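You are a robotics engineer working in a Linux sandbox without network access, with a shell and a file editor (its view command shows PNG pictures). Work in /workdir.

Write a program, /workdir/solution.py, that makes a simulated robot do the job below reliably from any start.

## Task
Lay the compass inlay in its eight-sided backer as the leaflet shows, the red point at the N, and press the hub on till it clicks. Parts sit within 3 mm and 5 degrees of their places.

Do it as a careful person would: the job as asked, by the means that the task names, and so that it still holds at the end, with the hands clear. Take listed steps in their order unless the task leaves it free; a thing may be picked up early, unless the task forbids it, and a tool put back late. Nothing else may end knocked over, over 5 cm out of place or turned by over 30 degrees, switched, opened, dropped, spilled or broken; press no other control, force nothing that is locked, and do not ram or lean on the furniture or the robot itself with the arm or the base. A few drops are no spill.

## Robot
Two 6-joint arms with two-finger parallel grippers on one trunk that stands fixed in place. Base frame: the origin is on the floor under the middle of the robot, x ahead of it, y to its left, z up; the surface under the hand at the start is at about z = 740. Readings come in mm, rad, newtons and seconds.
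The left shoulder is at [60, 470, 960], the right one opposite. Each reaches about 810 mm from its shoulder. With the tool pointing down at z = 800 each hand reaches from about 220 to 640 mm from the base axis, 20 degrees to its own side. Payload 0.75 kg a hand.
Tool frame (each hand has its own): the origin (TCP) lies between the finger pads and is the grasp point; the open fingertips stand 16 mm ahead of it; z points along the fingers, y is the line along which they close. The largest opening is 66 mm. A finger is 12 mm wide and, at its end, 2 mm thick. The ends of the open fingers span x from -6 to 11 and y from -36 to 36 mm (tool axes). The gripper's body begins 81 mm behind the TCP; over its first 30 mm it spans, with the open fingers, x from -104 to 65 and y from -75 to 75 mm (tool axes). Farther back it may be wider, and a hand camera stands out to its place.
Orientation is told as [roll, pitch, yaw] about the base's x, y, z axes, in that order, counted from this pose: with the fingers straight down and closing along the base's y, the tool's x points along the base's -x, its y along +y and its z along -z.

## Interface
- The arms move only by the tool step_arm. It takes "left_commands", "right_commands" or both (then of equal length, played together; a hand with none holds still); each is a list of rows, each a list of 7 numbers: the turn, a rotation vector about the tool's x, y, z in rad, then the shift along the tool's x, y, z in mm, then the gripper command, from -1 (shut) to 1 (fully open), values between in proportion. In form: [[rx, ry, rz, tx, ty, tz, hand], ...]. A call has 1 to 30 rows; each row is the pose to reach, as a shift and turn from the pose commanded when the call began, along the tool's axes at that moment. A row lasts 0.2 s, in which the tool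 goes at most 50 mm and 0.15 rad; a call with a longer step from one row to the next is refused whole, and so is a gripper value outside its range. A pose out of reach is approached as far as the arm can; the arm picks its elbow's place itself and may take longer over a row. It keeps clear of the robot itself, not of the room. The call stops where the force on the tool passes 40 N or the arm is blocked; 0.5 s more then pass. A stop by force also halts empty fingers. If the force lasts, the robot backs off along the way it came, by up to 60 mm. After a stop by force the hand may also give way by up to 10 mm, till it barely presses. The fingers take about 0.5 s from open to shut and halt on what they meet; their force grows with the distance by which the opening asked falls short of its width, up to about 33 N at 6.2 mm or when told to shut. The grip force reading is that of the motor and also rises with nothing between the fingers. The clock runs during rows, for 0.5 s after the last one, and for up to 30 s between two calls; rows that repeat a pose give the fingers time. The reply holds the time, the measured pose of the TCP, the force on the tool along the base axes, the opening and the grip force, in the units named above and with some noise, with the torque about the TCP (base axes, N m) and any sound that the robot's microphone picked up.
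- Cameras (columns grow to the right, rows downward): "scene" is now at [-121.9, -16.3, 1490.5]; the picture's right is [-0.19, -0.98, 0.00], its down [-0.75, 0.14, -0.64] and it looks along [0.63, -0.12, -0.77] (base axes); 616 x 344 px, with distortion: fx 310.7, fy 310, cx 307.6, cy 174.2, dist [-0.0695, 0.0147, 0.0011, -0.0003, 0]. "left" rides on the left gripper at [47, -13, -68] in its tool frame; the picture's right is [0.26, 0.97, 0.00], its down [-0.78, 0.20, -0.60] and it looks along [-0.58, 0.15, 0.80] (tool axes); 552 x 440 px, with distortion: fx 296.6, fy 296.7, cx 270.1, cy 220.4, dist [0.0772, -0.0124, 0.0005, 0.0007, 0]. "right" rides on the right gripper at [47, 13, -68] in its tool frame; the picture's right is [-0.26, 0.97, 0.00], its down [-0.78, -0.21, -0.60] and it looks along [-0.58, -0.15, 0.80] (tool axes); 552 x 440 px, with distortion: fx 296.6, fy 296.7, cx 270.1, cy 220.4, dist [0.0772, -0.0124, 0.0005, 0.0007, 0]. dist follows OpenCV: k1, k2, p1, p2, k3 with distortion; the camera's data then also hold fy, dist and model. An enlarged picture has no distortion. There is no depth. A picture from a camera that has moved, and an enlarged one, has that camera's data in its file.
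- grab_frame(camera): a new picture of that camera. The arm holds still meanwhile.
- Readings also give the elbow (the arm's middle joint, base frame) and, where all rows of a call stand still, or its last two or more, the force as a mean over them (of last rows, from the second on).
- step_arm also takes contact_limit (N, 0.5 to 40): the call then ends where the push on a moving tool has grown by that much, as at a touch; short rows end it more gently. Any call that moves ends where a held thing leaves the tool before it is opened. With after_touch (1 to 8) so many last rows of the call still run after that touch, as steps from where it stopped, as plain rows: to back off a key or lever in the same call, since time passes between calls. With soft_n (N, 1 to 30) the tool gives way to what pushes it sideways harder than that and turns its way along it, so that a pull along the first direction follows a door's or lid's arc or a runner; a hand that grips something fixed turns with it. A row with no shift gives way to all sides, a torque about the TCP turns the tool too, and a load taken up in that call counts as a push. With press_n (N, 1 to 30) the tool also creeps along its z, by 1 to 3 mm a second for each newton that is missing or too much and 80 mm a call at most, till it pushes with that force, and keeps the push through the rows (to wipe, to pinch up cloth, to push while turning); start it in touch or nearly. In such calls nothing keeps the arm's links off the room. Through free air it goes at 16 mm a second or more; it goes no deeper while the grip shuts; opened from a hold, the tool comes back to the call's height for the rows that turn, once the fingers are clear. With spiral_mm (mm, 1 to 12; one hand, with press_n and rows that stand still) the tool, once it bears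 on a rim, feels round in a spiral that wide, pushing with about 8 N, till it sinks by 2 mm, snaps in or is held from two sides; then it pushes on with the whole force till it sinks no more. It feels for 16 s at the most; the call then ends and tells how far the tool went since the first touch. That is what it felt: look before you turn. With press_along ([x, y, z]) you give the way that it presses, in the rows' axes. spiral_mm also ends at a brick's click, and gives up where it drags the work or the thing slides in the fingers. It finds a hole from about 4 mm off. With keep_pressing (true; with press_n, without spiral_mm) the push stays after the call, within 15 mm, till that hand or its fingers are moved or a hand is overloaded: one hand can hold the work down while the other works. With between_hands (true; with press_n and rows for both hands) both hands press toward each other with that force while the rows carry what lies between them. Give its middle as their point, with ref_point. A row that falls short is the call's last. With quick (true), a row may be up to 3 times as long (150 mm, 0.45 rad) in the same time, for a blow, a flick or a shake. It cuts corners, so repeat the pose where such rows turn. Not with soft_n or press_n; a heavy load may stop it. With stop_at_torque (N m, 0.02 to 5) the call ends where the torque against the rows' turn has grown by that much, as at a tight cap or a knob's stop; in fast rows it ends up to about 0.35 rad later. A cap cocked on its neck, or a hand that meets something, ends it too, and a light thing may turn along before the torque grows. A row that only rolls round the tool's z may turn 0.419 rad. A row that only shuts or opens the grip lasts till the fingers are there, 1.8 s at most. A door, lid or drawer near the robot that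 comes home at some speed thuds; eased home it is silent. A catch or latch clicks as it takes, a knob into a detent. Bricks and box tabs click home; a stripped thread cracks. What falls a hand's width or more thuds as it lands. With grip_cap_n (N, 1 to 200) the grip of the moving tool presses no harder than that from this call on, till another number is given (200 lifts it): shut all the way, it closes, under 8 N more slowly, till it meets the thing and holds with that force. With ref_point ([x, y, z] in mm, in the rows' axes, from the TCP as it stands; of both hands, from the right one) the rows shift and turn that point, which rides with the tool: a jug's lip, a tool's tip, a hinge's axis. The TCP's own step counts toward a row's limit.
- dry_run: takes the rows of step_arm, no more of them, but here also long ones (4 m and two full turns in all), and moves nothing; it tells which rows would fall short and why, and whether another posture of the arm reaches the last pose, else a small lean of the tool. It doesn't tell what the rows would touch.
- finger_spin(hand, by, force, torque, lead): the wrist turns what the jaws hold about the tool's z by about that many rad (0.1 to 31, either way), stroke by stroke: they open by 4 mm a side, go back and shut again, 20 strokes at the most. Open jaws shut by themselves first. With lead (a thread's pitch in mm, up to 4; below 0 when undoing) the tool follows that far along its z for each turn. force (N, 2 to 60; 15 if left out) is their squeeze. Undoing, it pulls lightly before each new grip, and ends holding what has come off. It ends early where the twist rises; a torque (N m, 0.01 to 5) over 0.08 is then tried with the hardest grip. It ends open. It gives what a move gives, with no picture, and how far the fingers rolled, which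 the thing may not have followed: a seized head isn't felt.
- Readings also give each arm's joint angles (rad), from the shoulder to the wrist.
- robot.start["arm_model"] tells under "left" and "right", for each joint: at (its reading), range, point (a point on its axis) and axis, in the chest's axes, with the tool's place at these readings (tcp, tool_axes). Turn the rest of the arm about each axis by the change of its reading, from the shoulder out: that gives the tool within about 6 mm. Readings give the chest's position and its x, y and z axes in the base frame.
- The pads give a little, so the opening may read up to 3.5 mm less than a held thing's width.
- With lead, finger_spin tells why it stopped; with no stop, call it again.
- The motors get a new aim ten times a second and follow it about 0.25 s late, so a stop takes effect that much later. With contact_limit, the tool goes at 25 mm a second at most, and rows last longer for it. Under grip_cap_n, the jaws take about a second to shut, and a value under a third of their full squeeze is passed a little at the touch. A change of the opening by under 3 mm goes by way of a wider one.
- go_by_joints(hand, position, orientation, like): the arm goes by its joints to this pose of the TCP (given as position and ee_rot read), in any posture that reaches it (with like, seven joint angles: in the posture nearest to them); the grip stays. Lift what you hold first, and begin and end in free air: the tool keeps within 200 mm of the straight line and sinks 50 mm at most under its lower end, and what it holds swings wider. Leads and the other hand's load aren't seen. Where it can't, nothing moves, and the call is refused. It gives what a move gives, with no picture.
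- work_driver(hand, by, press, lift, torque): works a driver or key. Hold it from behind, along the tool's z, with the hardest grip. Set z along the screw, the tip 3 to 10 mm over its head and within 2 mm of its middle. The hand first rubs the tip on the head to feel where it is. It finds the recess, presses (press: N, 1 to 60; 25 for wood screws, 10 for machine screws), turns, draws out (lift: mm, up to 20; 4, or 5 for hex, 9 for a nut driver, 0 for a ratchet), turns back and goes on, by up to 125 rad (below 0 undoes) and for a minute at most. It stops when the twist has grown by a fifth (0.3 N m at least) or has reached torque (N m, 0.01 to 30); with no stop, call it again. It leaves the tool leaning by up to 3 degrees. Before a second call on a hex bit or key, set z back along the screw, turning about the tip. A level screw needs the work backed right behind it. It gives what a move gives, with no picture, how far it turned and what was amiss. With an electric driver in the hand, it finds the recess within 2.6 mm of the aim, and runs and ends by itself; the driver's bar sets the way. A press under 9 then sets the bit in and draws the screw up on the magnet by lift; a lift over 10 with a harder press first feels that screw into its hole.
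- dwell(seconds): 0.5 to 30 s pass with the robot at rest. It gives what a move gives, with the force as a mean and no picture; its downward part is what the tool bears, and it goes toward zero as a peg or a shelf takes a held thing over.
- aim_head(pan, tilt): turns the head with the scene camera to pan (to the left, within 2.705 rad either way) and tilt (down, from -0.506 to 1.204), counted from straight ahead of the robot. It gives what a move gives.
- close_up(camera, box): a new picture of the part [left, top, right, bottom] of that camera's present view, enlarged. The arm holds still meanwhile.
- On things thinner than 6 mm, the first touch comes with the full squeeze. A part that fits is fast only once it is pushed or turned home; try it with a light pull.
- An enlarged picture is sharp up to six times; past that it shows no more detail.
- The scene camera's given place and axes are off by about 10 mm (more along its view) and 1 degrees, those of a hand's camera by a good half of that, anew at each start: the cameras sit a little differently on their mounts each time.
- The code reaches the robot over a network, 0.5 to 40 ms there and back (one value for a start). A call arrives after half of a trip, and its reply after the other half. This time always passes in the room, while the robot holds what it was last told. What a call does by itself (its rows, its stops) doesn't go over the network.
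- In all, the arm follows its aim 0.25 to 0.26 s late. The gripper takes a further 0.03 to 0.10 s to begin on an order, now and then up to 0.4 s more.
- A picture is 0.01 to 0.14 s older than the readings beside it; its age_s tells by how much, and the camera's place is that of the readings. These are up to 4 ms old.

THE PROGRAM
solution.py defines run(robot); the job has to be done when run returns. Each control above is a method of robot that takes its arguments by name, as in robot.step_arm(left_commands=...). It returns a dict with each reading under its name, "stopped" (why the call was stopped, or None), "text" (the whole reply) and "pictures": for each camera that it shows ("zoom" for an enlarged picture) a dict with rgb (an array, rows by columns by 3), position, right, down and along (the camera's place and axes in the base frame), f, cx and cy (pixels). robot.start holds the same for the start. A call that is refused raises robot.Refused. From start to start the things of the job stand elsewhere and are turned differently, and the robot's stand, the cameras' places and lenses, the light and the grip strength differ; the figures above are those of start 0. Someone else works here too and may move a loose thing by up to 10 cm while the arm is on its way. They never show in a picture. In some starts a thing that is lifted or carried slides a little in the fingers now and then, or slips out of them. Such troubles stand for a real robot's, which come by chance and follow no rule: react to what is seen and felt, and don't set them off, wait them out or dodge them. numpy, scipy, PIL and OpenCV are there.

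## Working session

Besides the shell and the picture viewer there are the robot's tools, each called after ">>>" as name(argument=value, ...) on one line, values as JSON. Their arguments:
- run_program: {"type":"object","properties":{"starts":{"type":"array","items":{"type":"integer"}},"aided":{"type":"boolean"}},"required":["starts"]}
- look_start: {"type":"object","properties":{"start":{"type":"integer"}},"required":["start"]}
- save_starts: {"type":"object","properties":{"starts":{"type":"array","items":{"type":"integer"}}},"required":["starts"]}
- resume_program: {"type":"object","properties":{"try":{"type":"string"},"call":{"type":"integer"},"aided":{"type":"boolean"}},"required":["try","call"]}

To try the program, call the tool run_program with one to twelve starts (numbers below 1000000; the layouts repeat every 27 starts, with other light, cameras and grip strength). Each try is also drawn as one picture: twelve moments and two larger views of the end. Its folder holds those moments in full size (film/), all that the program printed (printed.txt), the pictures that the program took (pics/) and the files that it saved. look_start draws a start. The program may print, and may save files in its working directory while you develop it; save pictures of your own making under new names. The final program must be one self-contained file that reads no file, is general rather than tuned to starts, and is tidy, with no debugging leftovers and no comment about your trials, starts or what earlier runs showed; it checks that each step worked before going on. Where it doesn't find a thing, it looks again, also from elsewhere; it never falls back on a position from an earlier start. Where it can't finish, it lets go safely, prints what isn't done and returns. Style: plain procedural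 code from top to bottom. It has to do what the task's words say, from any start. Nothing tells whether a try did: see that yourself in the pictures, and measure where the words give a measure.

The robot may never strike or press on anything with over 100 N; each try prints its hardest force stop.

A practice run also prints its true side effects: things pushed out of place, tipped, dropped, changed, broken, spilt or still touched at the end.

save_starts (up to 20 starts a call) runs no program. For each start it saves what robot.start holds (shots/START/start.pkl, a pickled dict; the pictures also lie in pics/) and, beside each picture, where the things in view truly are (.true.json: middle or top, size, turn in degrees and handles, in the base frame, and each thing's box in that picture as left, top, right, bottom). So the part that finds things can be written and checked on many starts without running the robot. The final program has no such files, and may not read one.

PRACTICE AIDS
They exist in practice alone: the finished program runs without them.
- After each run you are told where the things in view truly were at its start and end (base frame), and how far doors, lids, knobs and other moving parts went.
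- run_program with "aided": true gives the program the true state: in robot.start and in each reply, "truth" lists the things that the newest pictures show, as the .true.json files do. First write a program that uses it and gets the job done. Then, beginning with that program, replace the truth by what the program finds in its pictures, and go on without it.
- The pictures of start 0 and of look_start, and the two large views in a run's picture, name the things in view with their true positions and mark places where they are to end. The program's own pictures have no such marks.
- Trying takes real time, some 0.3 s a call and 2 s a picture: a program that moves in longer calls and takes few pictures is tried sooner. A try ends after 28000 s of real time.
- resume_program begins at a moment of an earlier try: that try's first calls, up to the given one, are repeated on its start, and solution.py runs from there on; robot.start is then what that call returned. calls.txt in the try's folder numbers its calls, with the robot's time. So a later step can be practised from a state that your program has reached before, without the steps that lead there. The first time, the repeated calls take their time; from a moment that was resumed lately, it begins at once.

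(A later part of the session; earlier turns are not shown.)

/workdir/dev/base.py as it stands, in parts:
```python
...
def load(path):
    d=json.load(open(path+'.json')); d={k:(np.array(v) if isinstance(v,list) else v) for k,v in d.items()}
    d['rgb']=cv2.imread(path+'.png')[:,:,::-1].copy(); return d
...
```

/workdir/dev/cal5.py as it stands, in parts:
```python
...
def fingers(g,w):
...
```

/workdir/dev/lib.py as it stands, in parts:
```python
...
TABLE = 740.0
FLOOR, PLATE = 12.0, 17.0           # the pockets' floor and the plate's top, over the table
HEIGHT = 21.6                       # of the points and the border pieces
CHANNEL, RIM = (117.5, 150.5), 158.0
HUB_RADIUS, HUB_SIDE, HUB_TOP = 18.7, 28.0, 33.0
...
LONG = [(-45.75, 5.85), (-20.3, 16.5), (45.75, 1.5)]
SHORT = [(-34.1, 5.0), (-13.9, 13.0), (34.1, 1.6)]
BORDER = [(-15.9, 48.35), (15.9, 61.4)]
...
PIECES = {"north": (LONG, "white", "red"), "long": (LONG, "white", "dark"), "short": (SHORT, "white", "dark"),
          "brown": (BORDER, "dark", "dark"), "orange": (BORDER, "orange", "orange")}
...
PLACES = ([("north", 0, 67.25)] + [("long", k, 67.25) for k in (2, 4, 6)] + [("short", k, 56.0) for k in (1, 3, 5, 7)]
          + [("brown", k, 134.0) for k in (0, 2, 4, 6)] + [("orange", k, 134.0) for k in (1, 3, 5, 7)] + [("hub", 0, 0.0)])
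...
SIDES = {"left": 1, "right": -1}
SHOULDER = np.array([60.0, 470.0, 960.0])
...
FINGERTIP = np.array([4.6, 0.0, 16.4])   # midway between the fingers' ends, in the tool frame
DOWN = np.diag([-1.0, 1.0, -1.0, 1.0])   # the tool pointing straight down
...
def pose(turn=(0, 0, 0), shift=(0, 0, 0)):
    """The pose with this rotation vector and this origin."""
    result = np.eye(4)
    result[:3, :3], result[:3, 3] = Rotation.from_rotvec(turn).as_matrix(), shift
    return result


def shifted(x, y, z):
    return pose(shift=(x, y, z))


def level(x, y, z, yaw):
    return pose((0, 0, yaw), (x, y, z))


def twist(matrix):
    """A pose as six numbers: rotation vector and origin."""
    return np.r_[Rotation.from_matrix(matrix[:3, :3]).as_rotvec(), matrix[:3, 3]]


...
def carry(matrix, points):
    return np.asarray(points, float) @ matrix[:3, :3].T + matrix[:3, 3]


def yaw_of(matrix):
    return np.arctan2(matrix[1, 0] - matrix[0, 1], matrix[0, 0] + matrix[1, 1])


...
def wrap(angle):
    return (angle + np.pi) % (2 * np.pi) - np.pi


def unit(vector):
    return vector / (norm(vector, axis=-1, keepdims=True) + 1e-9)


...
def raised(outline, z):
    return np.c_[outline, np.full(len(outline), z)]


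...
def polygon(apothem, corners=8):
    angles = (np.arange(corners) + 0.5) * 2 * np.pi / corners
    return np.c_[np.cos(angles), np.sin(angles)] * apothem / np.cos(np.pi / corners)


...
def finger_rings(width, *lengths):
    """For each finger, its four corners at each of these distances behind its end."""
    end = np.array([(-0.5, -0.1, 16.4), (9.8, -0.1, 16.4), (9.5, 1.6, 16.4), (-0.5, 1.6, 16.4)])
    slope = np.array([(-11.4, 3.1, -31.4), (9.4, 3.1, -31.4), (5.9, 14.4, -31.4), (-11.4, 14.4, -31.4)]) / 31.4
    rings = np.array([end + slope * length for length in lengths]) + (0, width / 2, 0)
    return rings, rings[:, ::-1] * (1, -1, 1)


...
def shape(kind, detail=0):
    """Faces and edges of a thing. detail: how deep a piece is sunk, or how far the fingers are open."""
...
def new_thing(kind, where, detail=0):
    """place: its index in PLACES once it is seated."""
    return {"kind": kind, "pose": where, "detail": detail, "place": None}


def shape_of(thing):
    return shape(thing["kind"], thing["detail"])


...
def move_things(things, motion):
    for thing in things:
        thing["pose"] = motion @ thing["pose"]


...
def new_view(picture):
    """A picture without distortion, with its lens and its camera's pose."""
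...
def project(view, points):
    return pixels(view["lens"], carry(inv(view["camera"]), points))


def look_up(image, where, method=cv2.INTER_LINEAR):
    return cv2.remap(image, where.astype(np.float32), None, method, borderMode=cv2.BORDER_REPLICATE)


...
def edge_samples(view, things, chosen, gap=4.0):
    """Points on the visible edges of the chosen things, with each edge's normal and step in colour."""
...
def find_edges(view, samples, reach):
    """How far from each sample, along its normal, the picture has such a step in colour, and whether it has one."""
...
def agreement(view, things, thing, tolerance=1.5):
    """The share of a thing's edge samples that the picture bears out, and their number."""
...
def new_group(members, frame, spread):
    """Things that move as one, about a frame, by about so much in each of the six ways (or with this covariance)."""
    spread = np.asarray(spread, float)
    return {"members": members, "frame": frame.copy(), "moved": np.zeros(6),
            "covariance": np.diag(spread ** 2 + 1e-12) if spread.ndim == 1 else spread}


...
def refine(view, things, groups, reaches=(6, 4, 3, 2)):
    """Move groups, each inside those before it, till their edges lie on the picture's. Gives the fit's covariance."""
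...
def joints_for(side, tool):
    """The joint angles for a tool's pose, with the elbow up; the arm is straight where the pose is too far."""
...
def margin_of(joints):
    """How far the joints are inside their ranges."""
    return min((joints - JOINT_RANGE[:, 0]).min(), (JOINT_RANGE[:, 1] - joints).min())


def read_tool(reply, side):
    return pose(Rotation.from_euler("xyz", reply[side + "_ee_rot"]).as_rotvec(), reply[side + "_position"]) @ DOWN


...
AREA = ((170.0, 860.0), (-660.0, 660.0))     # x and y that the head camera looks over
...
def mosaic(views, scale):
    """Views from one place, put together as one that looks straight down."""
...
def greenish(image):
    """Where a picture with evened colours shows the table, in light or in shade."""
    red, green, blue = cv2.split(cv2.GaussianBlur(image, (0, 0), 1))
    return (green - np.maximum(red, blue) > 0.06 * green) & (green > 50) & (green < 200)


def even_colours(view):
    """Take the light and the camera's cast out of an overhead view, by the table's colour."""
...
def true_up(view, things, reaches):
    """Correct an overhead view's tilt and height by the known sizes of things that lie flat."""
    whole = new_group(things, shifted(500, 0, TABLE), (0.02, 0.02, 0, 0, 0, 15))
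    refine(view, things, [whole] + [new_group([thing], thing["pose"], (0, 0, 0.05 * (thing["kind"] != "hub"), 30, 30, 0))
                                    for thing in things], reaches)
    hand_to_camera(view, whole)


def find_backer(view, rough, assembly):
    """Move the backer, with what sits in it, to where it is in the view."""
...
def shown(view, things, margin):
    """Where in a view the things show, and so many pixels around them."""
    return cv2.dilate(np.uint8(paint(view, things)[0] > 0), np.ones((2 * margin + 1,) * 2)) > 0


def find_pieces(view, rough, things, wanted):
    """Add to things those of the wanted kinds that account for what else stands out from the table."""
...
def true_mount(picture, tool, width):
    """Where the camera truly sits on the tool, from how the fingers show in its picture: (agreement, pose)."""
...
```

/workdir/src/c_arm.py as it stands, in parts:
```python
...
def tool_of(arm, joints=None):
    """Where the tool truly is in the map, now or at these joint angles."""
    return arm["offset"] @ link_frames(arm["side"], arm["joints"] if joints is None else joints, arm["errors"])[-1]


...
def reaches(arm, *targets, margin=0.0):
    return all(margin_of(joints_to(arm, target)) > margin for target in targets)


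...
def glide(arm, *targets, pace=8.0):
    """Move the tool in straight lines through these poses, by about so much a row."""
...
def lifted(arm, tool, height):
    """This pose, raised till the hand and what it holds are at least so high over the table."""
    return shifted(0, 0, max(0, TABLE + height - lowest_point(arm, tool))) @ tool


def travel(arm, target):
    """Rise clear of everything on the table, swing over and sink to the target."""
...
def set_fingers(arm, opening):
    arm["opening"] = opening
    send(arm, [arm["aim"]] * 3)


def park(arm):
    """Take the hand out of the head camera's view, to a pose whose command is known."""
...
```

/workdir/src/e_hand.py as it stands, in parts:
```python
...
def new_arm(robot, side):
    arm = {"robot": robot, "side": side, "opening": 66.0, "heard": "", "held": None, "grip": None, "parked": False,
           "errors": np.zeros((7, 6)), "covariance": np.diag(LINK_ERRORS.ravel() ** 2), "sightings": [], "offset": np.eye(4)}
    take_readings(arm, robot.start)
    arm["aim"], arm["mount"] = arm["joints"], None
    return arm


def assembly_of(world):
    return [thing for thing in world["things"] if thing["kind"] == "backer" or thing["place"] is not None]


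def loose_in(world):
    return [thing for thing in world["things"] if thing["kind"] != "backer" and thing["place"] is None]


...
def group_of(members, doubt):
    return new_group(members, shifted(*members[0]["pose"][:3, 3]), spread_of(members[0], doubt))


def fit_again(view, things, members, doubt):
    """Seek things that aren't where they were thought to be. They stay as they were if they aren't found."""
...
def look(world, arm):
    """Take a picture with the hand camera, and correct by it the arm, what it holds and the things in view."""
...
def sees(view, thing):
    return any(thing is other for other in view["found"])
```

```bash
cd /workdir/src && cat > f_world.py <<'E'
# ---------------------------------------------------------------- the map
def head_views(robot):
    """The whole picture of the head camera, and enlarged ones that cover the area."""
    whole = new_view(robot.grab_frame(camera="scene")["pictures"]["scene"])
    size = np.array(whole["blind"].shape[::-1])
    corners = project(whole, [(x, y, TABLE) for x in (AREA[0][0] + 30, AREA[0][1] - 20) for y in AREA[1]])
    low, high, box = np.maximum(corners.min(0), 0), np.minimum(corners.max(0), size), size * whole["lens"][0, 0] / 1100
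    starts = [np.linspace(low[k], high[k] - box[k], int(np.ceil((high - low)[k] / (box[k] - 6)))) for k in (0, 1)]
    return [whole] + [new_view(robot.close_up(camera="scene", box=[int(value) for value in (x, y, x + box[0], y + box[1])])["pictures"]["zoom"])
                      for x, y in itertools.product(*starts)]


def missing_from(world):
    kinds = [kind for kind, _, _ in PLACES]
    for thing in world["things"][1:]:
        kinds.remove(thing["kind"])
    return kinds


def still_there(view, things, members):
    """Fit things anew where they were last seen; false if they aren't there."""
    if agreement(view, things, members)[0] < 0.8:
        fit_again(view, things, members, 6)
    refine(view, things, [group_of(members, 2)], (3, 2, 2))
    return agreement(view, things, members)[0] > 0.72


def survey(world):
    """With the hands out of the way, find the backer and the pieces with the head camera."""
    for arm in world["arms"].values():
        if not arm["parked"]:
            park(arm)
    views, first = head_views(world["robot"]), world["head"] is None
    view, rough = (even_colours(mosaic(views, scale)) for scale in (1.0, 2.0))
    backer, given = world["things"][0], view["camera"]
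    if not first:
        view["camera"] = rough["camera"] = world["head"] @ given
    if first or not still_there(view, assembly_of(world), assembly_of(world)):
        find_backer(view, rough, assembly_of(world))
    if first:
        true_up(view, [backer], (8, 6, 4, 3, 2))
        rough["camera"] = view["camera"]
    if agreement(view, assembly_of(world), [backer])[0] < 0.5:
        raise RuntimeError("the backer isn't found")
    world["things"] = [backer] + [thing for thing in world["things"][1:] if (
        still_there(view, world["things"], [thing]) if thing["place"] is None else agreement(view, world["things"], [thing])[0] > 0.5)]
    find_pieces(view, rough, world["things"], missing_from(world))
    if first:
        true_up(view, world["things"], (3, 2, 2))
        rough["camera"], world["head"] = view["camera"], view["camera"] @ inv(given)
    for thing in world["things"]:
        thing["doubt"] = 1.0
    map_table(world, rough)
    world["stale"] = False


def map_table(world, rough):
    """Note where the table is bare, and where the head camera sees nothing that may be tall."""
    bare = np.uint8(greenish(rough["image"]) | shown(rough, world["things"], 4))
    brightest, dimmest = rough["image"].max(2), rough["image"].min(2)
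    grey = (brightest - dimmest < 0.2 * brightest) & (brightest > 48) & (brightest < 220)
    low = cv2.morphologyEx(bare | cv2.morphologyEx(np.uint8(grey), cv2.MORPH_OPEN, np.ones((7, 7))), cv2.MORPH_CLOSE, np.ones((7, 7)))
    x, y = np.meshgrid(*(np.arange(*span) for span in AREA), indexing="ij")
    at = project(rough, np.stack([x, y, np.full(x.shape, TABLE)], -1))
    world["bare"] = look_up(cv2.morphologyEx(bare, cv2.MORPH_CLOSE, np.ones((3, 3))), at, cv2.INTER_NEAREST)
    world["low"] = dict(rough, image=low)


def cells(points):
    """The rows and columns of points in the maps of the table, which have a cell for each mm."""
    index = np.clip(np.round(np.asarray(points)[:, :2] - [AREA[0][0], AREA[1][0]]), 0, np.ptp(AREA, axis=1) - 1).astype(int)
    return index[:, 0], index[:, 1]


def cover(grid, points, value):
    """Fill what lies between these points in a map."""
    return cv2.fillConvexPoly(grid, cv2.convexHull(np.int32(np.c_[cells(points)][:, ::-1])), float(value))


def height_map(world, without=None):
    """How high the known things stand over the table."""
    heights = np.zeros(world["bare"].shape, np.float32)
    for corners in sorted((corners_of(thing) for thing in world["things"] if thing is not without), key=lambda points: points[:, 2].max()):
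        cover(heights, corners, corners[:, 2].max() - TABLE)
    return cv2.dilate(heights, cv2.getStructuringElement(cv2.MORPH_ELLIPSE, (7, 7)))


def room_map(blocked):
    """How far each cell is from the nearest blocked one."""
    return cv2.distanceTransform(np.pad(np.uint8(~blocked), 1), cv2.DIST_L2, 5)[1:-1, 1:-1]


@functools.lru_cache(maxsize=256)
def hand_points(width):
    """Points on the fingers, the camera and the gripper's body, in the tool frame."""
    rings = np.vstack(finger_rings(width, 0, 4, 9, 15, 22, 32, 46, 62))
    camera = list(itertools.product((30, 66), (-30, 0, 30), (-62,)))
    body = list(itertools.product((-104, -60, -20, 20, 65), (-75, -37, 0, 37, 75), (-77, -115)))
    return np.vstack([rings.reshape(-1, 3), ((rings + np.roll(rings, 1, 1)) / 2).reshape(-1, 3), camera, body])


def hand_fits(heights, tool, opening):
    points = carry(tool, hand_points(opening))
    return (points[:, 2] - TABLE - heights[cells(points)]).min() > 2.5


def hand_risk(world, tool):
    """How many points of the hand lie where the head camera can't rule out something tall."""
    points = carry(tool, hand_points(66))
    low = [look_up(world["low"]["image"], project(world["low"], where)[None], cv2.INTER_NEAREST)[0]
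           for where in (points, raised(points[:, :2], TABLE))]
    return int(((low[0] | low[1]) == 0).sum())


E
cat > g_handling.py <<'E'
# ---------------------------------------------------------------- picking up and putting down
def new_grasp(kind, along, height, turn, pitch=0.0, roll=0.0):
    """The tool's pose in a piece's frame, with the fingertips so far along it and so high, and the width there."""
    across = kind in ("brown", "orange")
    tool = (level(0, 0, 0, across * np.pi / 2) @ level(along, 0, height, turn) @ pose((0, pitch, 0)) @ pose((roll, 0, 0))
            @ DOWN @ shifted(*-FINGERTIP))
    if kind == "hub" or across:
        return {"tool": tool, "width": 2 * (BORDER[1][0] if across else HUB_RADIUS)}
    return {"tool": tool, "width": 2 * np.interp(along + np.arange(-6, 7), *np.transpose(PIECES[kind][0])).max()}


def seat_grasps(kind):
    """The grasps from straight above that leave the fingers room beside the seated pieces, the best first."""
    if kind == "hub":
        return [new_grasp(kind, 0, HUB_SIDE - 6.5, turn) for turn in np.arange(8) * np.pi / 4]
    along, depth = {"short": (-2, 7.5), "brown": (-15, 10), "orange": (0, 10)}.get(kind, (-8, 10))
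    return [new_grasp(kind, along * (side if kind == "brown" else 1), HEIGHT - depth, turn) for turn, side in ((0, 1), (np.pi, -1))]


@functools.lru_cache(maxsize=None)
def all_grasps(kind):
    """Grasps that are good enough to carry a piece to another spot, as (cost, grasp), the best first."""
    alongs = {"hub": (0,), "short": (-4, -14, 8), "brown": (0, -18, 18, -34, 34), "orange": (0, -18, 18, -34, 34)}.get(kind, (-8, -20, 4, 16))
    turns = [(turn, 0) for turn in range(0, 360, 30)] if kind == "hub" else itertools.product((0, 180), (0, -18, 18))
    grasps = []
    for along, (turn, skew), pitch, roll in itertools.product(alongs, turns, range(-42, 43, 7), range(-30, 31, 6)):
        grasp = new_grasp(kind, along, 0, *np.radians([turn + skew, pitch, roll]))
        open_tips, shut_tips = (carry(grasp["tool"], np.vstack(finger_rings(grasp["width"] + extra, 0))[:, :, None][:, :, 0].reshape(-1, 3))[:, 2]
                                for extra in (14, 0))
        top = HUB_SIDE if kind == "hub" else HEIGHT
        height = max(3.5 - open_tips.min(), top - 12 - shut_tips.max())
        if height + max(shut_tips[:4].min(), shut_tips[4:].min()) < top - 5:
            cost = abs(along - alongs[0]) / 3 + abs(skew) / 1.5 + abs(pitch) / 3 + (pitch / 14) ** 2 + abs(roll) * 0.8 + (roll / 6) ** 2
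            grasps.append((cost, dict(grasp, tool=shifted(0, 0, height) @ grasp["tool"])))
    return sorted(grasps, key=lambda pair: pair[0])


def room_to_grasp(arm, heights, where, grasp):
    """The opening with which the arm can take this grasp on a piece that lies there, or None."""
    tool = where @ grasp["tool"]
    if margin_of(joints_for(arm["side"], tool)) > -0.5 and reaches(arm, tool, shifted(0, 0, CLEAR + 5) @ tool):
        return next((opening for opening in np.round(grasp["width"]) + (22, 17, 13) if hand_fits(heights, tool, opening)), None)
    return None


def any_grasp(world, arm, piece):
    """The arm's best way to pick a piece up, as (cost, grasp, opening), or None."""
    heights, best = height_map(world), None
    for cost, grasp in all_grasps(piece["kind"]):
        if best and cost >= best[0]:
            break
        opening = room_to_grasp(arm, heights, piece["pose"], grasp)
        if opening:
            cost += 2 * hand_risk(world, piece["pose"] @ grasp["tool"]) + (grasp["width"] + 22 - opening) / 2
            best = (cost, grasp, opening) if not best or cost < best[0] else best
    return best


def seat_of(world, place):
    """The pose in which a piece sits at this place."""
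    _, eighths, distance = PLACES[place]
    return world["things"][0]["pose"] @ level(0, 0, FLOOR, eighths * np.pi / 4) @ shifted(distance, 0, 0)


def seat_grasp(world, heights, where, place):
    """A grasp, and its opening, with which the left hand can take a piece from where it lies to its place, or None."""
    arm = world["arms"]["left"]
    for grasp in seat_grasps(PLACES[place][0]):
        opening = room_to_grasp(arm, heights, where, grasp)
        if opening and hand_risk(world, where @ grasp["tool"]) < 3 and reaches(arm, seat_of(world, place) @ grasp["tool"], margin=0.03):
            return grasp, opening
    return None


def find_spot(world, arm, place=None):
    """A free spot for the held piece, off the backer's way; with a place, one from which the left hand can take it there."""
    piece = arm["held"]
    heights, outline = height_map(world, piece), shape_of(piece)["starts"] * (1, 1, 0)
    outline = np.vstack([outline, (outline + shape_of(piece)["ends"] * (1, 1, 0)) / 2])
    room, spots = room_map((heights > 0) | (world["bare"] == 0) | world["way"]), []
    for x, y in itertools.product(np.arange(240, 660, 14), np.arange(-560, 620, 14)):
        outs = [np.hypot(x - SHOULDER[0], y - SHOULDER[1] * SIDES[side]) for side in {arm["side"], "left" if place is not None else arm["side"]}]
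        if 270 < min(outs) and max(outs) < 650 and room[cells([(x, y)])][0] > 22:
            strain = sum(max(0, out - 520) for out in outs) / 4 + np.hypot(x - piece["pose"][0, 3], y - piece["pose"][1, 3]) / 25
            for yaw in np.arange(16) * np.pi / 8:
                spot = level(x, y, TABLE, yaw)
                gap = room[cells(carry(spot, outline))].min()
                if gap > 9:
                    spots.append((strain + max(0, 30 - gap) + abs(wrap(yaw - yaw_of(piece["pose"]))), spot))
    for _, spot in sorted(spots, key=lambda pair: pair[0]):
        tool = spot @ inv(arm["grip"])
        if (margin_of(joints_for(arm["side"], tool)) > -0.3 and reaches(arm, tool, shifted(0, 0, CLEAR + 5) @ tool, margin=0.05)
                and hand_fits(heights, shifted(0, 0, 4) @ tool, round(arm["width"]) + 16) and hand_risk(world, tool) < 3
                and (place is None or seat_grasp(world, heights, spot, place))):
            return spot
    return None


def miss_of(arm, target):
    """From the fingertips to where they should be."""
    return carry(target, FINGERTIP) - carry(tool_of(arm), FINGERTIP)


def pick_up(world, arm, piece, grasp, opening):
    arm["opening"], arm["parked"] = opening, False
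    for _ in range(2):
        over = lifted(arm, piece["pose"] @ grasp["tool"], CLEAR)
        travel(arm, over)
        if not sees(look(world, arm), piece):
            raise RuntimeError(f"the {piece['kind']} piece isn't where it was")
        target = piece["pose"] @ grasp["tool"]
        if norm(miss_of(arm, target)[:2]) < 10:
            break
    glide(arm, shifted(0, 0, 25) @ target, target)
    if 2 < norm(miss_of(arm, target)) < 7:
        glide(arm, target)
    if norm(miss_of(arm, target)) > 5:
        raise RuntimeError(f"the fingers don't get down beside the {piece['kind']} piece")
    set_fingers(arm, 0)
    piece["doubt"] = 4.0
    if arm["width"] < 0.5 * grasp["width"]:
        raise RuntimeError(f"the fingers missed the {piece['kind']} piece")
    arm["held"], arm["grip"] = piece, inv(tool_of(arm)) @ piece["pose"]
    arm["grip"][1, 3] = inv(grasp["tool"])[1, 3]
    glide(arm, lifted(arm, tool_of(arm), CLEAR))


def check_held(world, arm):
    """Look, and make sure that the piece is still in the fingers."""
    view = look(world, arm)
    if not view["holds"]:
        raise RuntimeError(f"the {arm['held']['kind']} piece doesn't show in the fingers")
    return view


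def let_go(arm, extra):
    """Open the fingers by so much, and lift the hand away."""
    piece = arm["held"]
    piece["pose"], piece["doubt"] = tool_of(arm) @ arm["grip"], 3.0
    set_fingers(arm, min(66, arm["width"] + extra))
    arm["held"] = None
    glide(arm, lifted(arm, tool_of(arm), CLEAR + 10))


def put_down(arm, spot):
    piece, target = arm["held"], spot @ inv(arm["grip"])
    travel(arm, lifted(arm, target, 30))
    glide(arm, shifted(0, 0, 8) @ target, shifted(0, 0, -1.5) @ target, pace=6)
    if miss_of(arm, target)[2] < -9:
        raise RuntimeError("something lies on the spot")
    let_go(arm, 14)
    piece["pose"] = level(*piece["pose"][:2, 3], TABLE, yaw_of(piece["pose"]))


def move_aside(world, piece, place=None):
    """Carry a piece to a free spot, with whichever hand takes it best."""
    ways = [(any_grasp(world, arm, piece), arm) for arm in world["arms"].values()
            if np.hypot(*(piece["pose"][:3, 3] - SHOULDER * (1, SIDES[arm["side"]], 1))[:2]) < 800]
    ways = [(way, arm) for way, arm in ways if way]
    if not ways:
        raise RuntimeError(f"no hand can take the {piece['kind']} piece")
    (_, grasp, opening), arm = min(ways, key=lambda pair: pair[0][0] + 3 * (pair[1]["side"] == "right"))
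    take_turn(world, arm)
    pick_up(world, arm, piece, grasp, opening)
    check_held(world, arm)
    spot = find_spot(world, arm, place)
    spot = find_spot(world, arm) if spot is None else spot
    if spot is None:
        raise RuntimeError(f"there is no free spot for the {piece['kind']} piece")
    put_down(arm, spot)


def take_turn(world, arm):
    """Only one hand at a time is over the table."""
    for other in world["arms"].values():
        if other is not arm and not other["parked"]:
            park(other)
    arm["parked"] = False


E
cat > h_job.py <<'E'
# ---------------------------------------------------------------- the job
def calibrate(world, arm):
    """Find how the camera sits on the hand, and look at the kit from a few sides to learn the arm's errors."""
    robot, side, sign = world["robot"], arm["side"], SIDES[arm["side"]]
    share, arm["mount"] = true_mount(robot.start["pictures"][side], read_tool(robot.start, side), 66)
    take_turn(world, arm)
    for x, y, height, yaw, lean in ((440, 130, 170, -0.8, 0), (470, 130, 120, 0.6, 0), (520, 150, 100, -2.0, 0.2),
                                    (610, 260, 90, -0.4, 0.45), (450, 260, 90, 2.0, 0)):
        outward = unit(np.array([x, y]) - SHOULDER[:2]) * (1, sign)
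        travel(arm, pose(lean * np.array([outward[1], -outward[0], 0]), (x, y * sign, TABLE + height)) @ level(0, 0, 0, yaw * sign) @ DOWN)
        look(world, arm)
    if len(arm["sightings"]) < 3:
        raise RuntimeError(f"the {side} hand's camera doesn't find the kit")


def choose_station(world):
    """Where the left hand reaches all of the backer from straight above: on the bare table, and best straight off a side."""
    backer, room = world["things"][0]["pose"], room_map(world["bare"] == 0)
    rim, choices = raised(polygon(RIM), 0), []
    for x, y in itertools.product(np.arange(340, 500, 4), np.arange(100, 300, 4)):
        way, out = np.array([x, y]) - backer[:2, 3], np.hypot(x - SHOULDER[0], y - SHOULDER[1])
        if out < 455 and room[cells(carry(level(x, y, 0, yaw_of(backer)), rim))].min() > 14:
            aslant = abs(wrap(8 * (np.arctan2(way[1], way[0]) - yaw_of(backer))) / 8)
            choices.append((norm(way) + 2 * max(0, out - 435) + 300 * aslant, x, y))
    if not choices:
        raise RuntimeError("there is no room for the backer within reach")
    return np.array(min(choices)[1:], float)


def clear_way(world, goal):
    """Carry off whatever lies where the backer is to be drawn along."""
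    for _ in range(30):
        backer = world["things"][0]["pose"]
        rims = np.vstack([carry(level(*at, 0, yaw_of(backer)), raised(polygon(RIM), 0)) for at in (backer[:2, 3], goal)])
        room = room_map(cover(np.zeros_like(world["bare"]), rims, 1) > 0)
        world["way"] = room < 16
        leaving = cover(np.zeros_like(world["bare"]), rims[:8], 1) > 0
        blocking = [piece for piece in loose_in(world) if room[cells(corners_of(piece))].min() < 12]
        if not blocking:
            return
        move_aside(world, max(blocking, key=lambda piece: -piece["pose"][0, 3]))
    raise RuntimeError("the backer's way doesn't get clear")


def slide_backer(world, goal, pulling):
    """Draw the backer by two fingertips inside its rim, or push it with them from outside."""
    arm, backer = world["arms"]["left"], world["things"][0]
    way = goal - backer["pose"][:2, 3]
    heading = np.arctan2(way[1], way[0]) - yaw_of(backer["pose"])
    side = np.round(heading / (np.pi / 4)) * np.pi / 4
    if pulling:
        contact = level(0, 0, 0, side) @ level(CHANNEL[1] - 12, 0, FLOOR + 0.5, np.pi)
    else:
        contact = level(0, 0, 0, side) @ pose((0, -0.25, 0), (-RIM - 12, 0, 8))
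        aslant = heading - side
        way = carry(level(0, 0, 0, np.clip(aslant, -0.12, 0.12) - aslant), (*way, 0))[:2] * np.cos(aslant)
    contact = contact @ DOWN @ shifted(*-FINGERTIP)
    take_turn(world, arm)
    arm["opening"] = 66.0
    travel(arm, lifted(arm, backer["pose"] @ contact, CLEAR))
    if not sees(look(world, arm), backer):
        raise RuntimeError("the backer isn't where it was")
    target = backer["pose"] @ contact
    glide(arm, shifted(0, 0, 25) @ target, target, pace=6)
    if norm(miss_of(arm, target)) > 4:
        raise RuntimeError("the fingers don't get down at the backer's rim")
    glide(arm, shifted(*(way + 16 * unit(way)), -1.5 * pulling) @ target, pace=7)
    moved = -miss_of(arm, target)[:2] - 6 * unit(way)
    move_things(assembly_of(world), shifted(*moved, 0))
    backer["doubt"] = 8.0
    eased = shifted(*(moved + 2 * unit(way)), 0) @ target
    glide(arm, eased, lifted(arm, eased, CLEAR))


def entry_poses(kind):
    """A piece's way into its pocket, in the frame of its seat: tilted, one end first, along the pocket and down."""
    pivot, tilt, start = {"brown": (BORDER[1][0], 0.18, -3), "orange": (BORDER[0][0], -0.11, 7),
                          "short": (SHORT[2][0], 0.13, -6)}.get(kind, (LONG[2][0], 0.10, -7))
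    push = 4 * np.sign(pivot)
    return [shifted(pivot + slide, 0, height) @ pose((0, angle, 0)) @ shifted(-pivot, 0, 0)
            for slide, height, angle in ((start, 28, tilt), (start, 9, tilt), (start, 0.5, tilt), (push, 0, tilt), (push, -1.5, 0), (0, -4, 0))]


def seat_piece(world, place):
    """Set the held piece into its place."""
    arm, kind = world["arms"]["left"], PLACES[place][0]
    entry = entry_poses(kind)
    travel(arm, seat_of(world, place) @ shifted(0, 0, 4) @ entry[0] @ inv(arm["grip"]))
    for _ in range(4):
        check_held(world, arm)
        path = [seat_of(world, place) @ step @ inv(arm["grip"]) for step in entry]
        glide(arm, *path[:2], pace=5)
        note("over", arm, world, place)
        glide(arm, *path[2:], pace=2)
        note("in", arm, world, place)
        if (inv(seat_of(world, place)) @ tool_of(arm) @ arm["grip"])[2, 3] < 1.3:
            return
        glide(arm, path[0])
    raise RuntimeError(f"the {kind} piece doesn't go in")


def note(*args):
    pass


def check_seat(world, piece, place):
    """Look whether a piece sits in its place; note it as seated if so, else where it lies."""
    arm = world["arms"]["left"]
    piece.update(pose=seat_of(world, place), place=place, detail=PLATE - FLOOR)
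    world["things"][0]["doubt"] = 2.0
    view = look(world, arm)
    seat = seat_of(world, place)
    group = new_group([piece], seat, (0.05, 0.05, 0.02 * (piece["kind"] != "hub"), 2, 2, 3))
    refine(view, world["things"], [group], (8, 6, 4, 3, 2))
    off = carry(inv(seat), corners_of(piece)) - shape_of(piece)["starts"]
    off = off[shape_of(piece)["starts"][:, 2] > 10]
    share = agreement(view, world["things"], [piece])
    note("check", off[:, 2].max(), off[:, 2].min(), abs(off[:, :2]).max(), share)
    if share[0] > FITS and off[:, 2].max() < 2.2 and abs(off[:, :2]).max() < 2.5:
        piece["pose"] = seat
        return True
    piece.update(place=None, detail=0)
    return False


def take_for(world, place):
    """Pick up a piece for this place with the left hand, first bringing one within its reach if need be."""
    arm, kind = world["arms"]["left"], PLACES[place][0]
    for _ in range(5):
        if world["stale"]:
            survey(world)
        pieces = sorted((piece for piece in loose_in(world) if piece["kind"] == kind),
                        key=lambda piece: norm(piece["pose"][:3, 3] - SHOULDER))
        if not pieces:
            raise RuntimeError(f"no {kind} piece is found")
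        heights = height_map(world)
        for piece in pieces:
            way = seat_grasp(world, heights, piece["pose"], place)
            if way:
                take_turn(world, arm)
                pick_up(world, arm, piece, *way)
                return piece
        move_aside(world, pieces[0], place)
    raise RuntimeError(f"no {kind} piece comes within reach")


def lay(world, place):
    piece = take_for(world, place)
    seat_piece(world, place)
    let_go(world["arms"]["left"], 6.5)
    if not check_seat(world, piece, place):
        raise RuntimeError(f"the {piece['kind']} piece doesn't sit in its place")


def new_world(robot):
    world = {"robot": robot, "arms": {side: new_arm(robot, side) for side in SIDES}, "head": None, "stale": True,
             "things": [new_thing("backer", shifted(0, 0, TABLE))]}
    for arm in world["arms"].values():
        park(arm)
    robot.aim_head(pan=0.0, tilt=0.8)
    survey(world)
    return world


E
cat > ../dev/tail.py <<'E'

# ======================================================== development harness
import os, sys, pickle, time, traceback
sys.path.insert(0,'/workdir/dev')
np.set_printoptions(suppress=True,precision=1,linewidth=200)
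_log=open('log.txt','w',buffering=1)
def say(*a): print('[%d]'%_n[0],*a,file=_log)
_n=[0];_t0=time.time()
class Proxy:
    def __init__(s,r): s.r=r;s.start=r.start;s.Refused=r.Refused
    def __getattr__(s,k):
        f=getattr(s.r,k)
        def g(**kw):
            o=f(**kw);_n[0]+=1
            if 'text' in o:
                x=[l for l in o['text'].split('\n') if ': [' not in l and not l.startswith(('t:','left_','right_','pictures'))]
                if o.get('stopped') or (x and k in('step_arm','go_by_joints')): say('REPLY',k,o.get('stopped'),x)
                _last[0]=o if 'left_wrist_force' in o else _last[0]
            return o
        return g
_last=[None]
def _draw(view,things):
    im=np.clip(view['image'],0,255).astype(np.uint8)[:,:,::-1].copy()
    sm,_=edge_samples(view,things,things)
    if len(sm['at']):
        off,ok=find_edges(view,sm,3)
        for x,o in zip(sm['at'],ok&(abs(off)<2)): cv2.circle(im,tuple(np.round(x).astype(int)),1,(0,255,0) if o else (255,0,255),-1)
    return im
def _wrap(name,pre=None,post=None):
    f=globals()[name]
    def g(*a,**k):
        if pre: pre(*a,**k)
        r=f(*a,**k)
        if post: post(r,*a,**k)
        return r
    globals()[name]=g
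def _p(M): return np.r_[M[:3,3]-(0,0,TABLE),np.degrees(yaw_of(M))].round().astype(int)
def _d(M): t=twist(M);return np.r_[np.degrees(t[:3]),t[3:]]
def _look(v,world,arm):
    os.makedirs('dbg',exist_ok=True);cv2.imwrite('dbg/%04d.jpg'%_n[0],_draw(dict(v,blind=v.get('clear',v['blind'])),world['things']))
    T=tool_of(arm);T0=inv(arm['offset'])@T
    say('  look',arm['side'][0],'found',len(v['found']),'stale' if world['stale'] else '','off',np.degrees(twist(arm['offset'])[:3]),(T-T0)[:3,3],*(['held',v['holds'],'w',arm['width'],'chg',_d(inv(_g[0])@arm['grip'])] if arm['held'] else []))
_g=[None]
_wrap('look',lambda w,a:_g.__setitem__(0,a['grip']),_look)
def _mt(world,rough): os.makedirs('dbg',exist_ok=True);cv2.imwrite('dbg/%04d_s.jpg'%_n[0],_draw(rough,world['things']))
_wrap('map_table',_mt)
_wrap('survey',None,lambda r,w:say('survey',len(w['things']),'backer',_p(w['things'][0]['pose']),'missing',missing_from(w),'%.0fs'%(time.time()-_t0)))
_wrap('pick_up',lambda w,a,p,g,o:say('pick',a['side'][0],p['kind'],_p(p['pose']),'lean',np.degrees(np.arcsin(g['tool'][2,:2])),'at',carry(g['tool'],FINGERTIP),'open',o),lambda r,w,a,p,g,o:say('  w',a['width'],'of %.1f'%g['width']))
_wrap('put_down',lambda a,s:say('put',_p(s)))
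_wrap('slide_backer',lambda w,g,p:say('slide',g,p),lambda r,w,g,p:say('  slid',_p(w['things'][0]['pose'])))
def note(tag,*a):
    if tag in('over','in'):
        arm,world,place=a;say('  '+tag,_d(inv(seat_of(world,place))@tool_of(arm)@arm['grip']),'F',_last[0]['left_wrist_force'])
    else: say('  '+tag,*[np.round(x,2) for x in a])
def _strip(world): return {**world,'robot':None,'arms':{k:{**a,'robot':None} for k,a in world['arms'].items()}}
def checkpoint(world,name):
    say('== checkpoint',name,'%.0fs'%(time.time()-_t0));os.makedirs('ck',exist_ok=True);pickle.dump((_n[0],_strip(world)),open('ck/%s.pkl'%name,'wb'))
def restore(robot,path):
    _n[0],world=pickle.load(open(path,'rb'));world['robot']=robot
    for a in world['arms'].values(): a['robot']=robot
    return world
E
cat > ../dev/main1.py <<'E'
def run(robot):
    robot=Proxy(robot)
    try:
        world=new_world(robot)
        for side in ('right','left'): calibrate(world,world['arms'][side])
        checkpoint(world,'cal')
        goal=choose_station(world);clear_way(world,goal);checkpoint(world,'clear')
        slide_backer(world,goal,True);world['way'][:]=False;survey(world)
        for place in range(16):
            checkpoint(world,str(place));lay(world,place)
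        checkpoint(world,'16')
    except Exception: say(traceback.format_exc());print(traceback.format_exc()[-300:])
E
cat > ../dev/mk.sh <<'E'
cd /workdir/src && cat [a-y]_*.py > ../dev/lib.py
if [ -n "$1" ]; then cat ../dev/lib.py ../dev/tail.py ../dev/$1.py > ../solution.py; fi
E
sh ../dev/mk.sh main1; cd ../dev; python3 -c "
from lib import *
import time
for k in ('long','short','brown','hub'):
    t=time.time();print(k,len(all_grasps(k)),time.time()-t)
"
```

```text
long 2652 0.4654810428619385
short 2178 0.3528554439544678
brown 2850 0.5327341556549072
hub 1500 0.20919013023376465
```

>>> run_program(starts=[1])

```text
start 1: the program ran to its end; ended at 543 s after 197 calls; force stops 0; side effects: none; picture: runs/013_start1/film.png
truly, at the start (base frame, mm): north point middle [568.0, 206.0, 751.0], turned -93.0 degrees; long point middle [644.0, 281.0, 751.0], turned -95.0 degrees; long point middle [624.0, 346.0, 751.0], turned -87.0 degrees; long point middle [653.0, 457.0, 751.0], turned -161.0 degrees; short point middle [428.0, 230.0, 751.0], turned -94.0 degrees; short point middle [505.0, 346.0, 751.0], turned -121.0 degrees; short point middle [329.0, 240.0, 751.0], turned 163.0 degrees; short point middle [519.0, 438.0, 751.0], turned -112.0 degrees; brown border piece middle [470.0, -223.0, 751.0], turned 7.0 degrees; orange border piece middle [621.0, -240.0, 751.0], turned -2.0 degrees; brown border piece middle [320.0, -125.0, 751.0], turned -52.0 degrees; orange border piece middle [375.0, -411.0, 751.0], turned 174.0 degrees; brown border piece middle [472.0, -279.0, 751.0], turned 1.0 degrees; orange border piece middle [319.0, -262.0, 751.0], turned 176.0 degrees; brown border piece middle [659.0, -374.0, 751.0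], turned -71.0 degrees; orange border piece middle [569.0, -445.0, 751.0], turned 77.0 degrees
truly, at the end (base frame, mm): north point middle [575.0, 475.0, 751.0], turned -157.0 degrees; long point middle [644.0, 281.0, 751.0], turned -95.0 degrees; long point middle [624.0, 346.0, 751.0], turned -87.0 degrees; long point middle [653.0, 457.0, 751.0], turned -161.0 degrees; short point middle [419.0, 473.0, 751.0], turned -89.0 degrees; short point middle [505.0, 346.0, 751.0], turned -121.0 degrees; short point middle [323.0, 403.0, 751.0], turned 135.0 degrees; short point middle [519.0, 438.0, 751.0], turned -112.0 degrees; brown border piece middle [470.0, -223.0, 751.0], turned 7.0 degrees; orange border piece middle [621.0, -240.0, 751.0], turned -2.0 degrees; brown border piece middle [320.0, -125.0, 751.0], turned -52.0 degrees; orange border piece middle [375.0, -411.0, 751.0], turned 174.0 degrees; brown border piece middle [472.0, -279.0, 751.0], turned 1.0 degrees; orange border piece middle [319.0, -262.0, 751.0], turned 176.0 degrees; brown border piece middle [659.0, -374.0, 751.0], turned -71.0 degrees; orange border piece middle [569.0, -445.0, 751.0], turned 77.0 degrees
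));lay(world,place)
                                 ~~~^^^^^^^^^^^^^
  File "solution.py", line 1280, in lay
    piece = take_for(world, place)
  File "solution.py", line 1276, in take_for
    raise RuntimeError(f"no {kind} piece comes within reach")
RuntimeError: no north piece comes within reach
```

```bash
cd /workdir; ls; ls runs | tail -5; cat runs/013_start1/log.txt | head -150; wc -l src/*.py
```

```text
dev
pics
runs
shots
solution.py
src
start0
012_start6
012_start7
012_start8
012_start9
013_start1
[12] survey 18 backer [558 -12   0  -1] missing [] 27s
[15]   look r found 8  off [-0. -0.  0.] [-0. -0. -0.]
[17]   look r found 6  off [ 0. -0.  0.] [-0.  -0.1 -0.1]
[20]   look r found 7  off [-0.  -0.   0.1] [0. 0. 0.]
[22]   look r found 3  off [ 0.3 -0.1  0.1] [ 0.2 -0.4 -0.4]
[24]   look r found 4  off [-0.1  0.   0. ] [-0.   0.2  0. ]
[30]   look l found 6  off [0. 0. 0.] [-0. -0.  0.]
[32]   look l found 7  off [-0. -0.  0.] [-0.  -0.   0.1]
[35]   look l found 9  off [-0.  0.  0.] [-0.  0. -0.]
[37]   look l found 4  off [-0.1  0.   0. ] [ 0.2  0.2 -0.2]
[39]   look l found 3  off [0.  0.  0.1] [-0.1 -0.1  0.2]
[39] == checkpoint cal 92s
[39] pick l short [ 327  229    0 -107] lean [0. 0.] at [-4.   0.   9.6] open 46.0
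[42]   look l found 4  off [ 0.2  0.1 -0. ] [ 0.1 -0.2  0.3]
[45]   w 23.0 of 24.1
[46]   look l found 3 stale off [ 0.1  0.  -0. ] [-0.  -0.   0.1] held True w 23.0 chg [-0.  -0.6  0.1  0.2 -0.2 -0.8]
[46] put [ 324  392    0 -135]
[50] pick l hub [347 130  -1   0] lean [0. 0.] at [ 0.  0. 16.] open 59.0
[53]   look l found 5 stale off [0.  0.1 0.1] [ 0.3  0.  -0.1]
[56]   w 36.6 of 37.4
[57]   look l found 3 stale off [-0. -0.  0.] [ 0.1  0.  -0.2] held True w 36.6 chg [ 0.1 -0.4 -0.   0.5 -0.1 -0.2]
[57] put [408 392   0   0]
[61] pick l short [426 220  -1  -5] lean [0. 0.] at [-4.   0.   9.6] open 46.0
[63]   look l found 4 stale off [0.1 0.  0. ] [ 0.   0.1 -0.1]
[66]   w 22.9 of 24.1
[67]   look l found 2 stale off [ 0.  0. -0.] [ 0.4  0.1 -0.2] held True w 22.9 chg [-0.  -0.1  0.1  0.6 -0.2 -0.6]
[67] put [422 462   0   0]
[71] pick l north [567 194  -1  -4] lean [0. 0.] at [-8.   0.   9.6] open 52.0
[73]   look l found 4 stale off [-0.  -0.1  0. ] [-0.2 -0.2  0. ]
[76]   w 28.4 of 30.1
[77]   look l found 2 stale off [-0.   0.  -0.1] [-0.1 -0.   0.1] held True w 28.4 chg [-0.4 -0.2  0.1  0.  -0.3 -0.7]
[77] put [576 462   0 -67]
[81] == checkpoint clear 192s
[81] slide [388. 164.] True
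[83]   look l found 2 stale off [-0. -0.  0.] [ 0.1 -0.1  0.2]
[87]   slid [381 172   0  -1]
[99] survey 18 backer [551  -5   0   0] missing [] 215s
[99] == checkpoint 0 215s
[99] pick l north [576 462   0 -67] lean [0. 0.] at [-8.   0.   9.6] open 52.0
[101]   look l found 5 stale off [0.1 0.1 0.1] [ 0.1 -0.2  0.1]
[104]   w 28.5 of 30.1
[105]   look l found 4 stale off [0. 0. 0.] [ 0.1 -0.  -0.1] held True w 28.5 chg [-0.6 -0.2  0.1  0.5 -0.3 -0.9]
[105] put [576 462   0 -67]
[121] survey 18 backer [551  -5   0   0] missing [] 361s
[121] pick l north [575 462   0 -67] lean [0. 0.] at [-8.   0.   9.6] open 52.0
[123]   look l found 5 stale off [ 0.1 -0.   0. ] [ 0.1 -0.   0. ]
[126]   w 28.9 of 30.1
[127]   look l found 4 stale off [0.1 0.  0. ] [ 0.  -0.  -0.2] held True w 28.9 chg [-0.3  0.1  0.2  0.  -0.2 -0.7]
[127] put [576 462   0 -67]
[143] survey 18 backer [551  -5   0   0] missing [] 492s
[143] pick l north [575 461   0 -67] lean [0. 0.] at [-8.   0.   9.6] open 52.0
[145]   look l found 5 stale off [-0.  0.  0.] [ 0.1 -0.1  0.2]
[148]   w 28.2 of 30.1
[149]   look l found 4 stale off [-0.  0.  0.] [ 0.1 -0.1 -0.1] held True w 28.2 chg [-0.5 -0.3 -0.1  0.6 -0.4 -0.7]
[149] put [576 462   0 -67]
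[165] survey 18 backer [551  -5   0   0] missing [] 615s
[165] pick l north [576 462   0 -67] lean [0. 0.] at [-8.   0.   9.6] open 52.0
[167]   look l found 5 stale off [-0.   0.1  0. ] [ 0. -0. -0.]
[170]   w 28.4 of 30.1
[171]   look l found 4 stale off [0. 0. 0.] [ 0.1 -0.  -0.1] held True w 28.4 chg [-0.4  0.4  0.3  0.1 -0.2 -0.8]
[171] put [576 462   0 -67]
[187] survey 18 backer [551  -5   0   0] missing [] 745s
[187] pick l north [575 462   0 -67] lean [0. 0.] at [-8.   0.   9.6] open 52.0
[189]   look l found 5 stale off [ 0. -0. -0.] [0.  0.2 0. ]
[192]   w 28.6 of 30.1
[193]   look l found 4 stale off [ 0.  0. -0.] [-0.  -0.2 -0.1] held True w 28.6 chg [-0.3 -0.2  0.1  0.3 -0.3 -1.1]
[193] put [576 462   0 -67]
[197] Traceback (most recent call last):
  File "solution.py", line 1367, in run
    checkpoint(world,str(place));lay(world,place)
                                 ~~~^^^^^^^^^^^^^
  File "solution.py", line 1280, in lay
    piece = take_for(world, place)
  File "solution.py", line 1276, in take_for
    raise RuntimeError(f"no {kind} piece comes within reach")
RuntimeError: no north piece comes within reach

  193 src/a_geometry.py
  180 src/b_vision.py
  170 src/c_arm.py
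  163 src/d_survey.py
  132 src/e_hand.py
  114 src/f_world.py
  180 src/g_handling.py
  164 src/h_job.py
 1296 total
```

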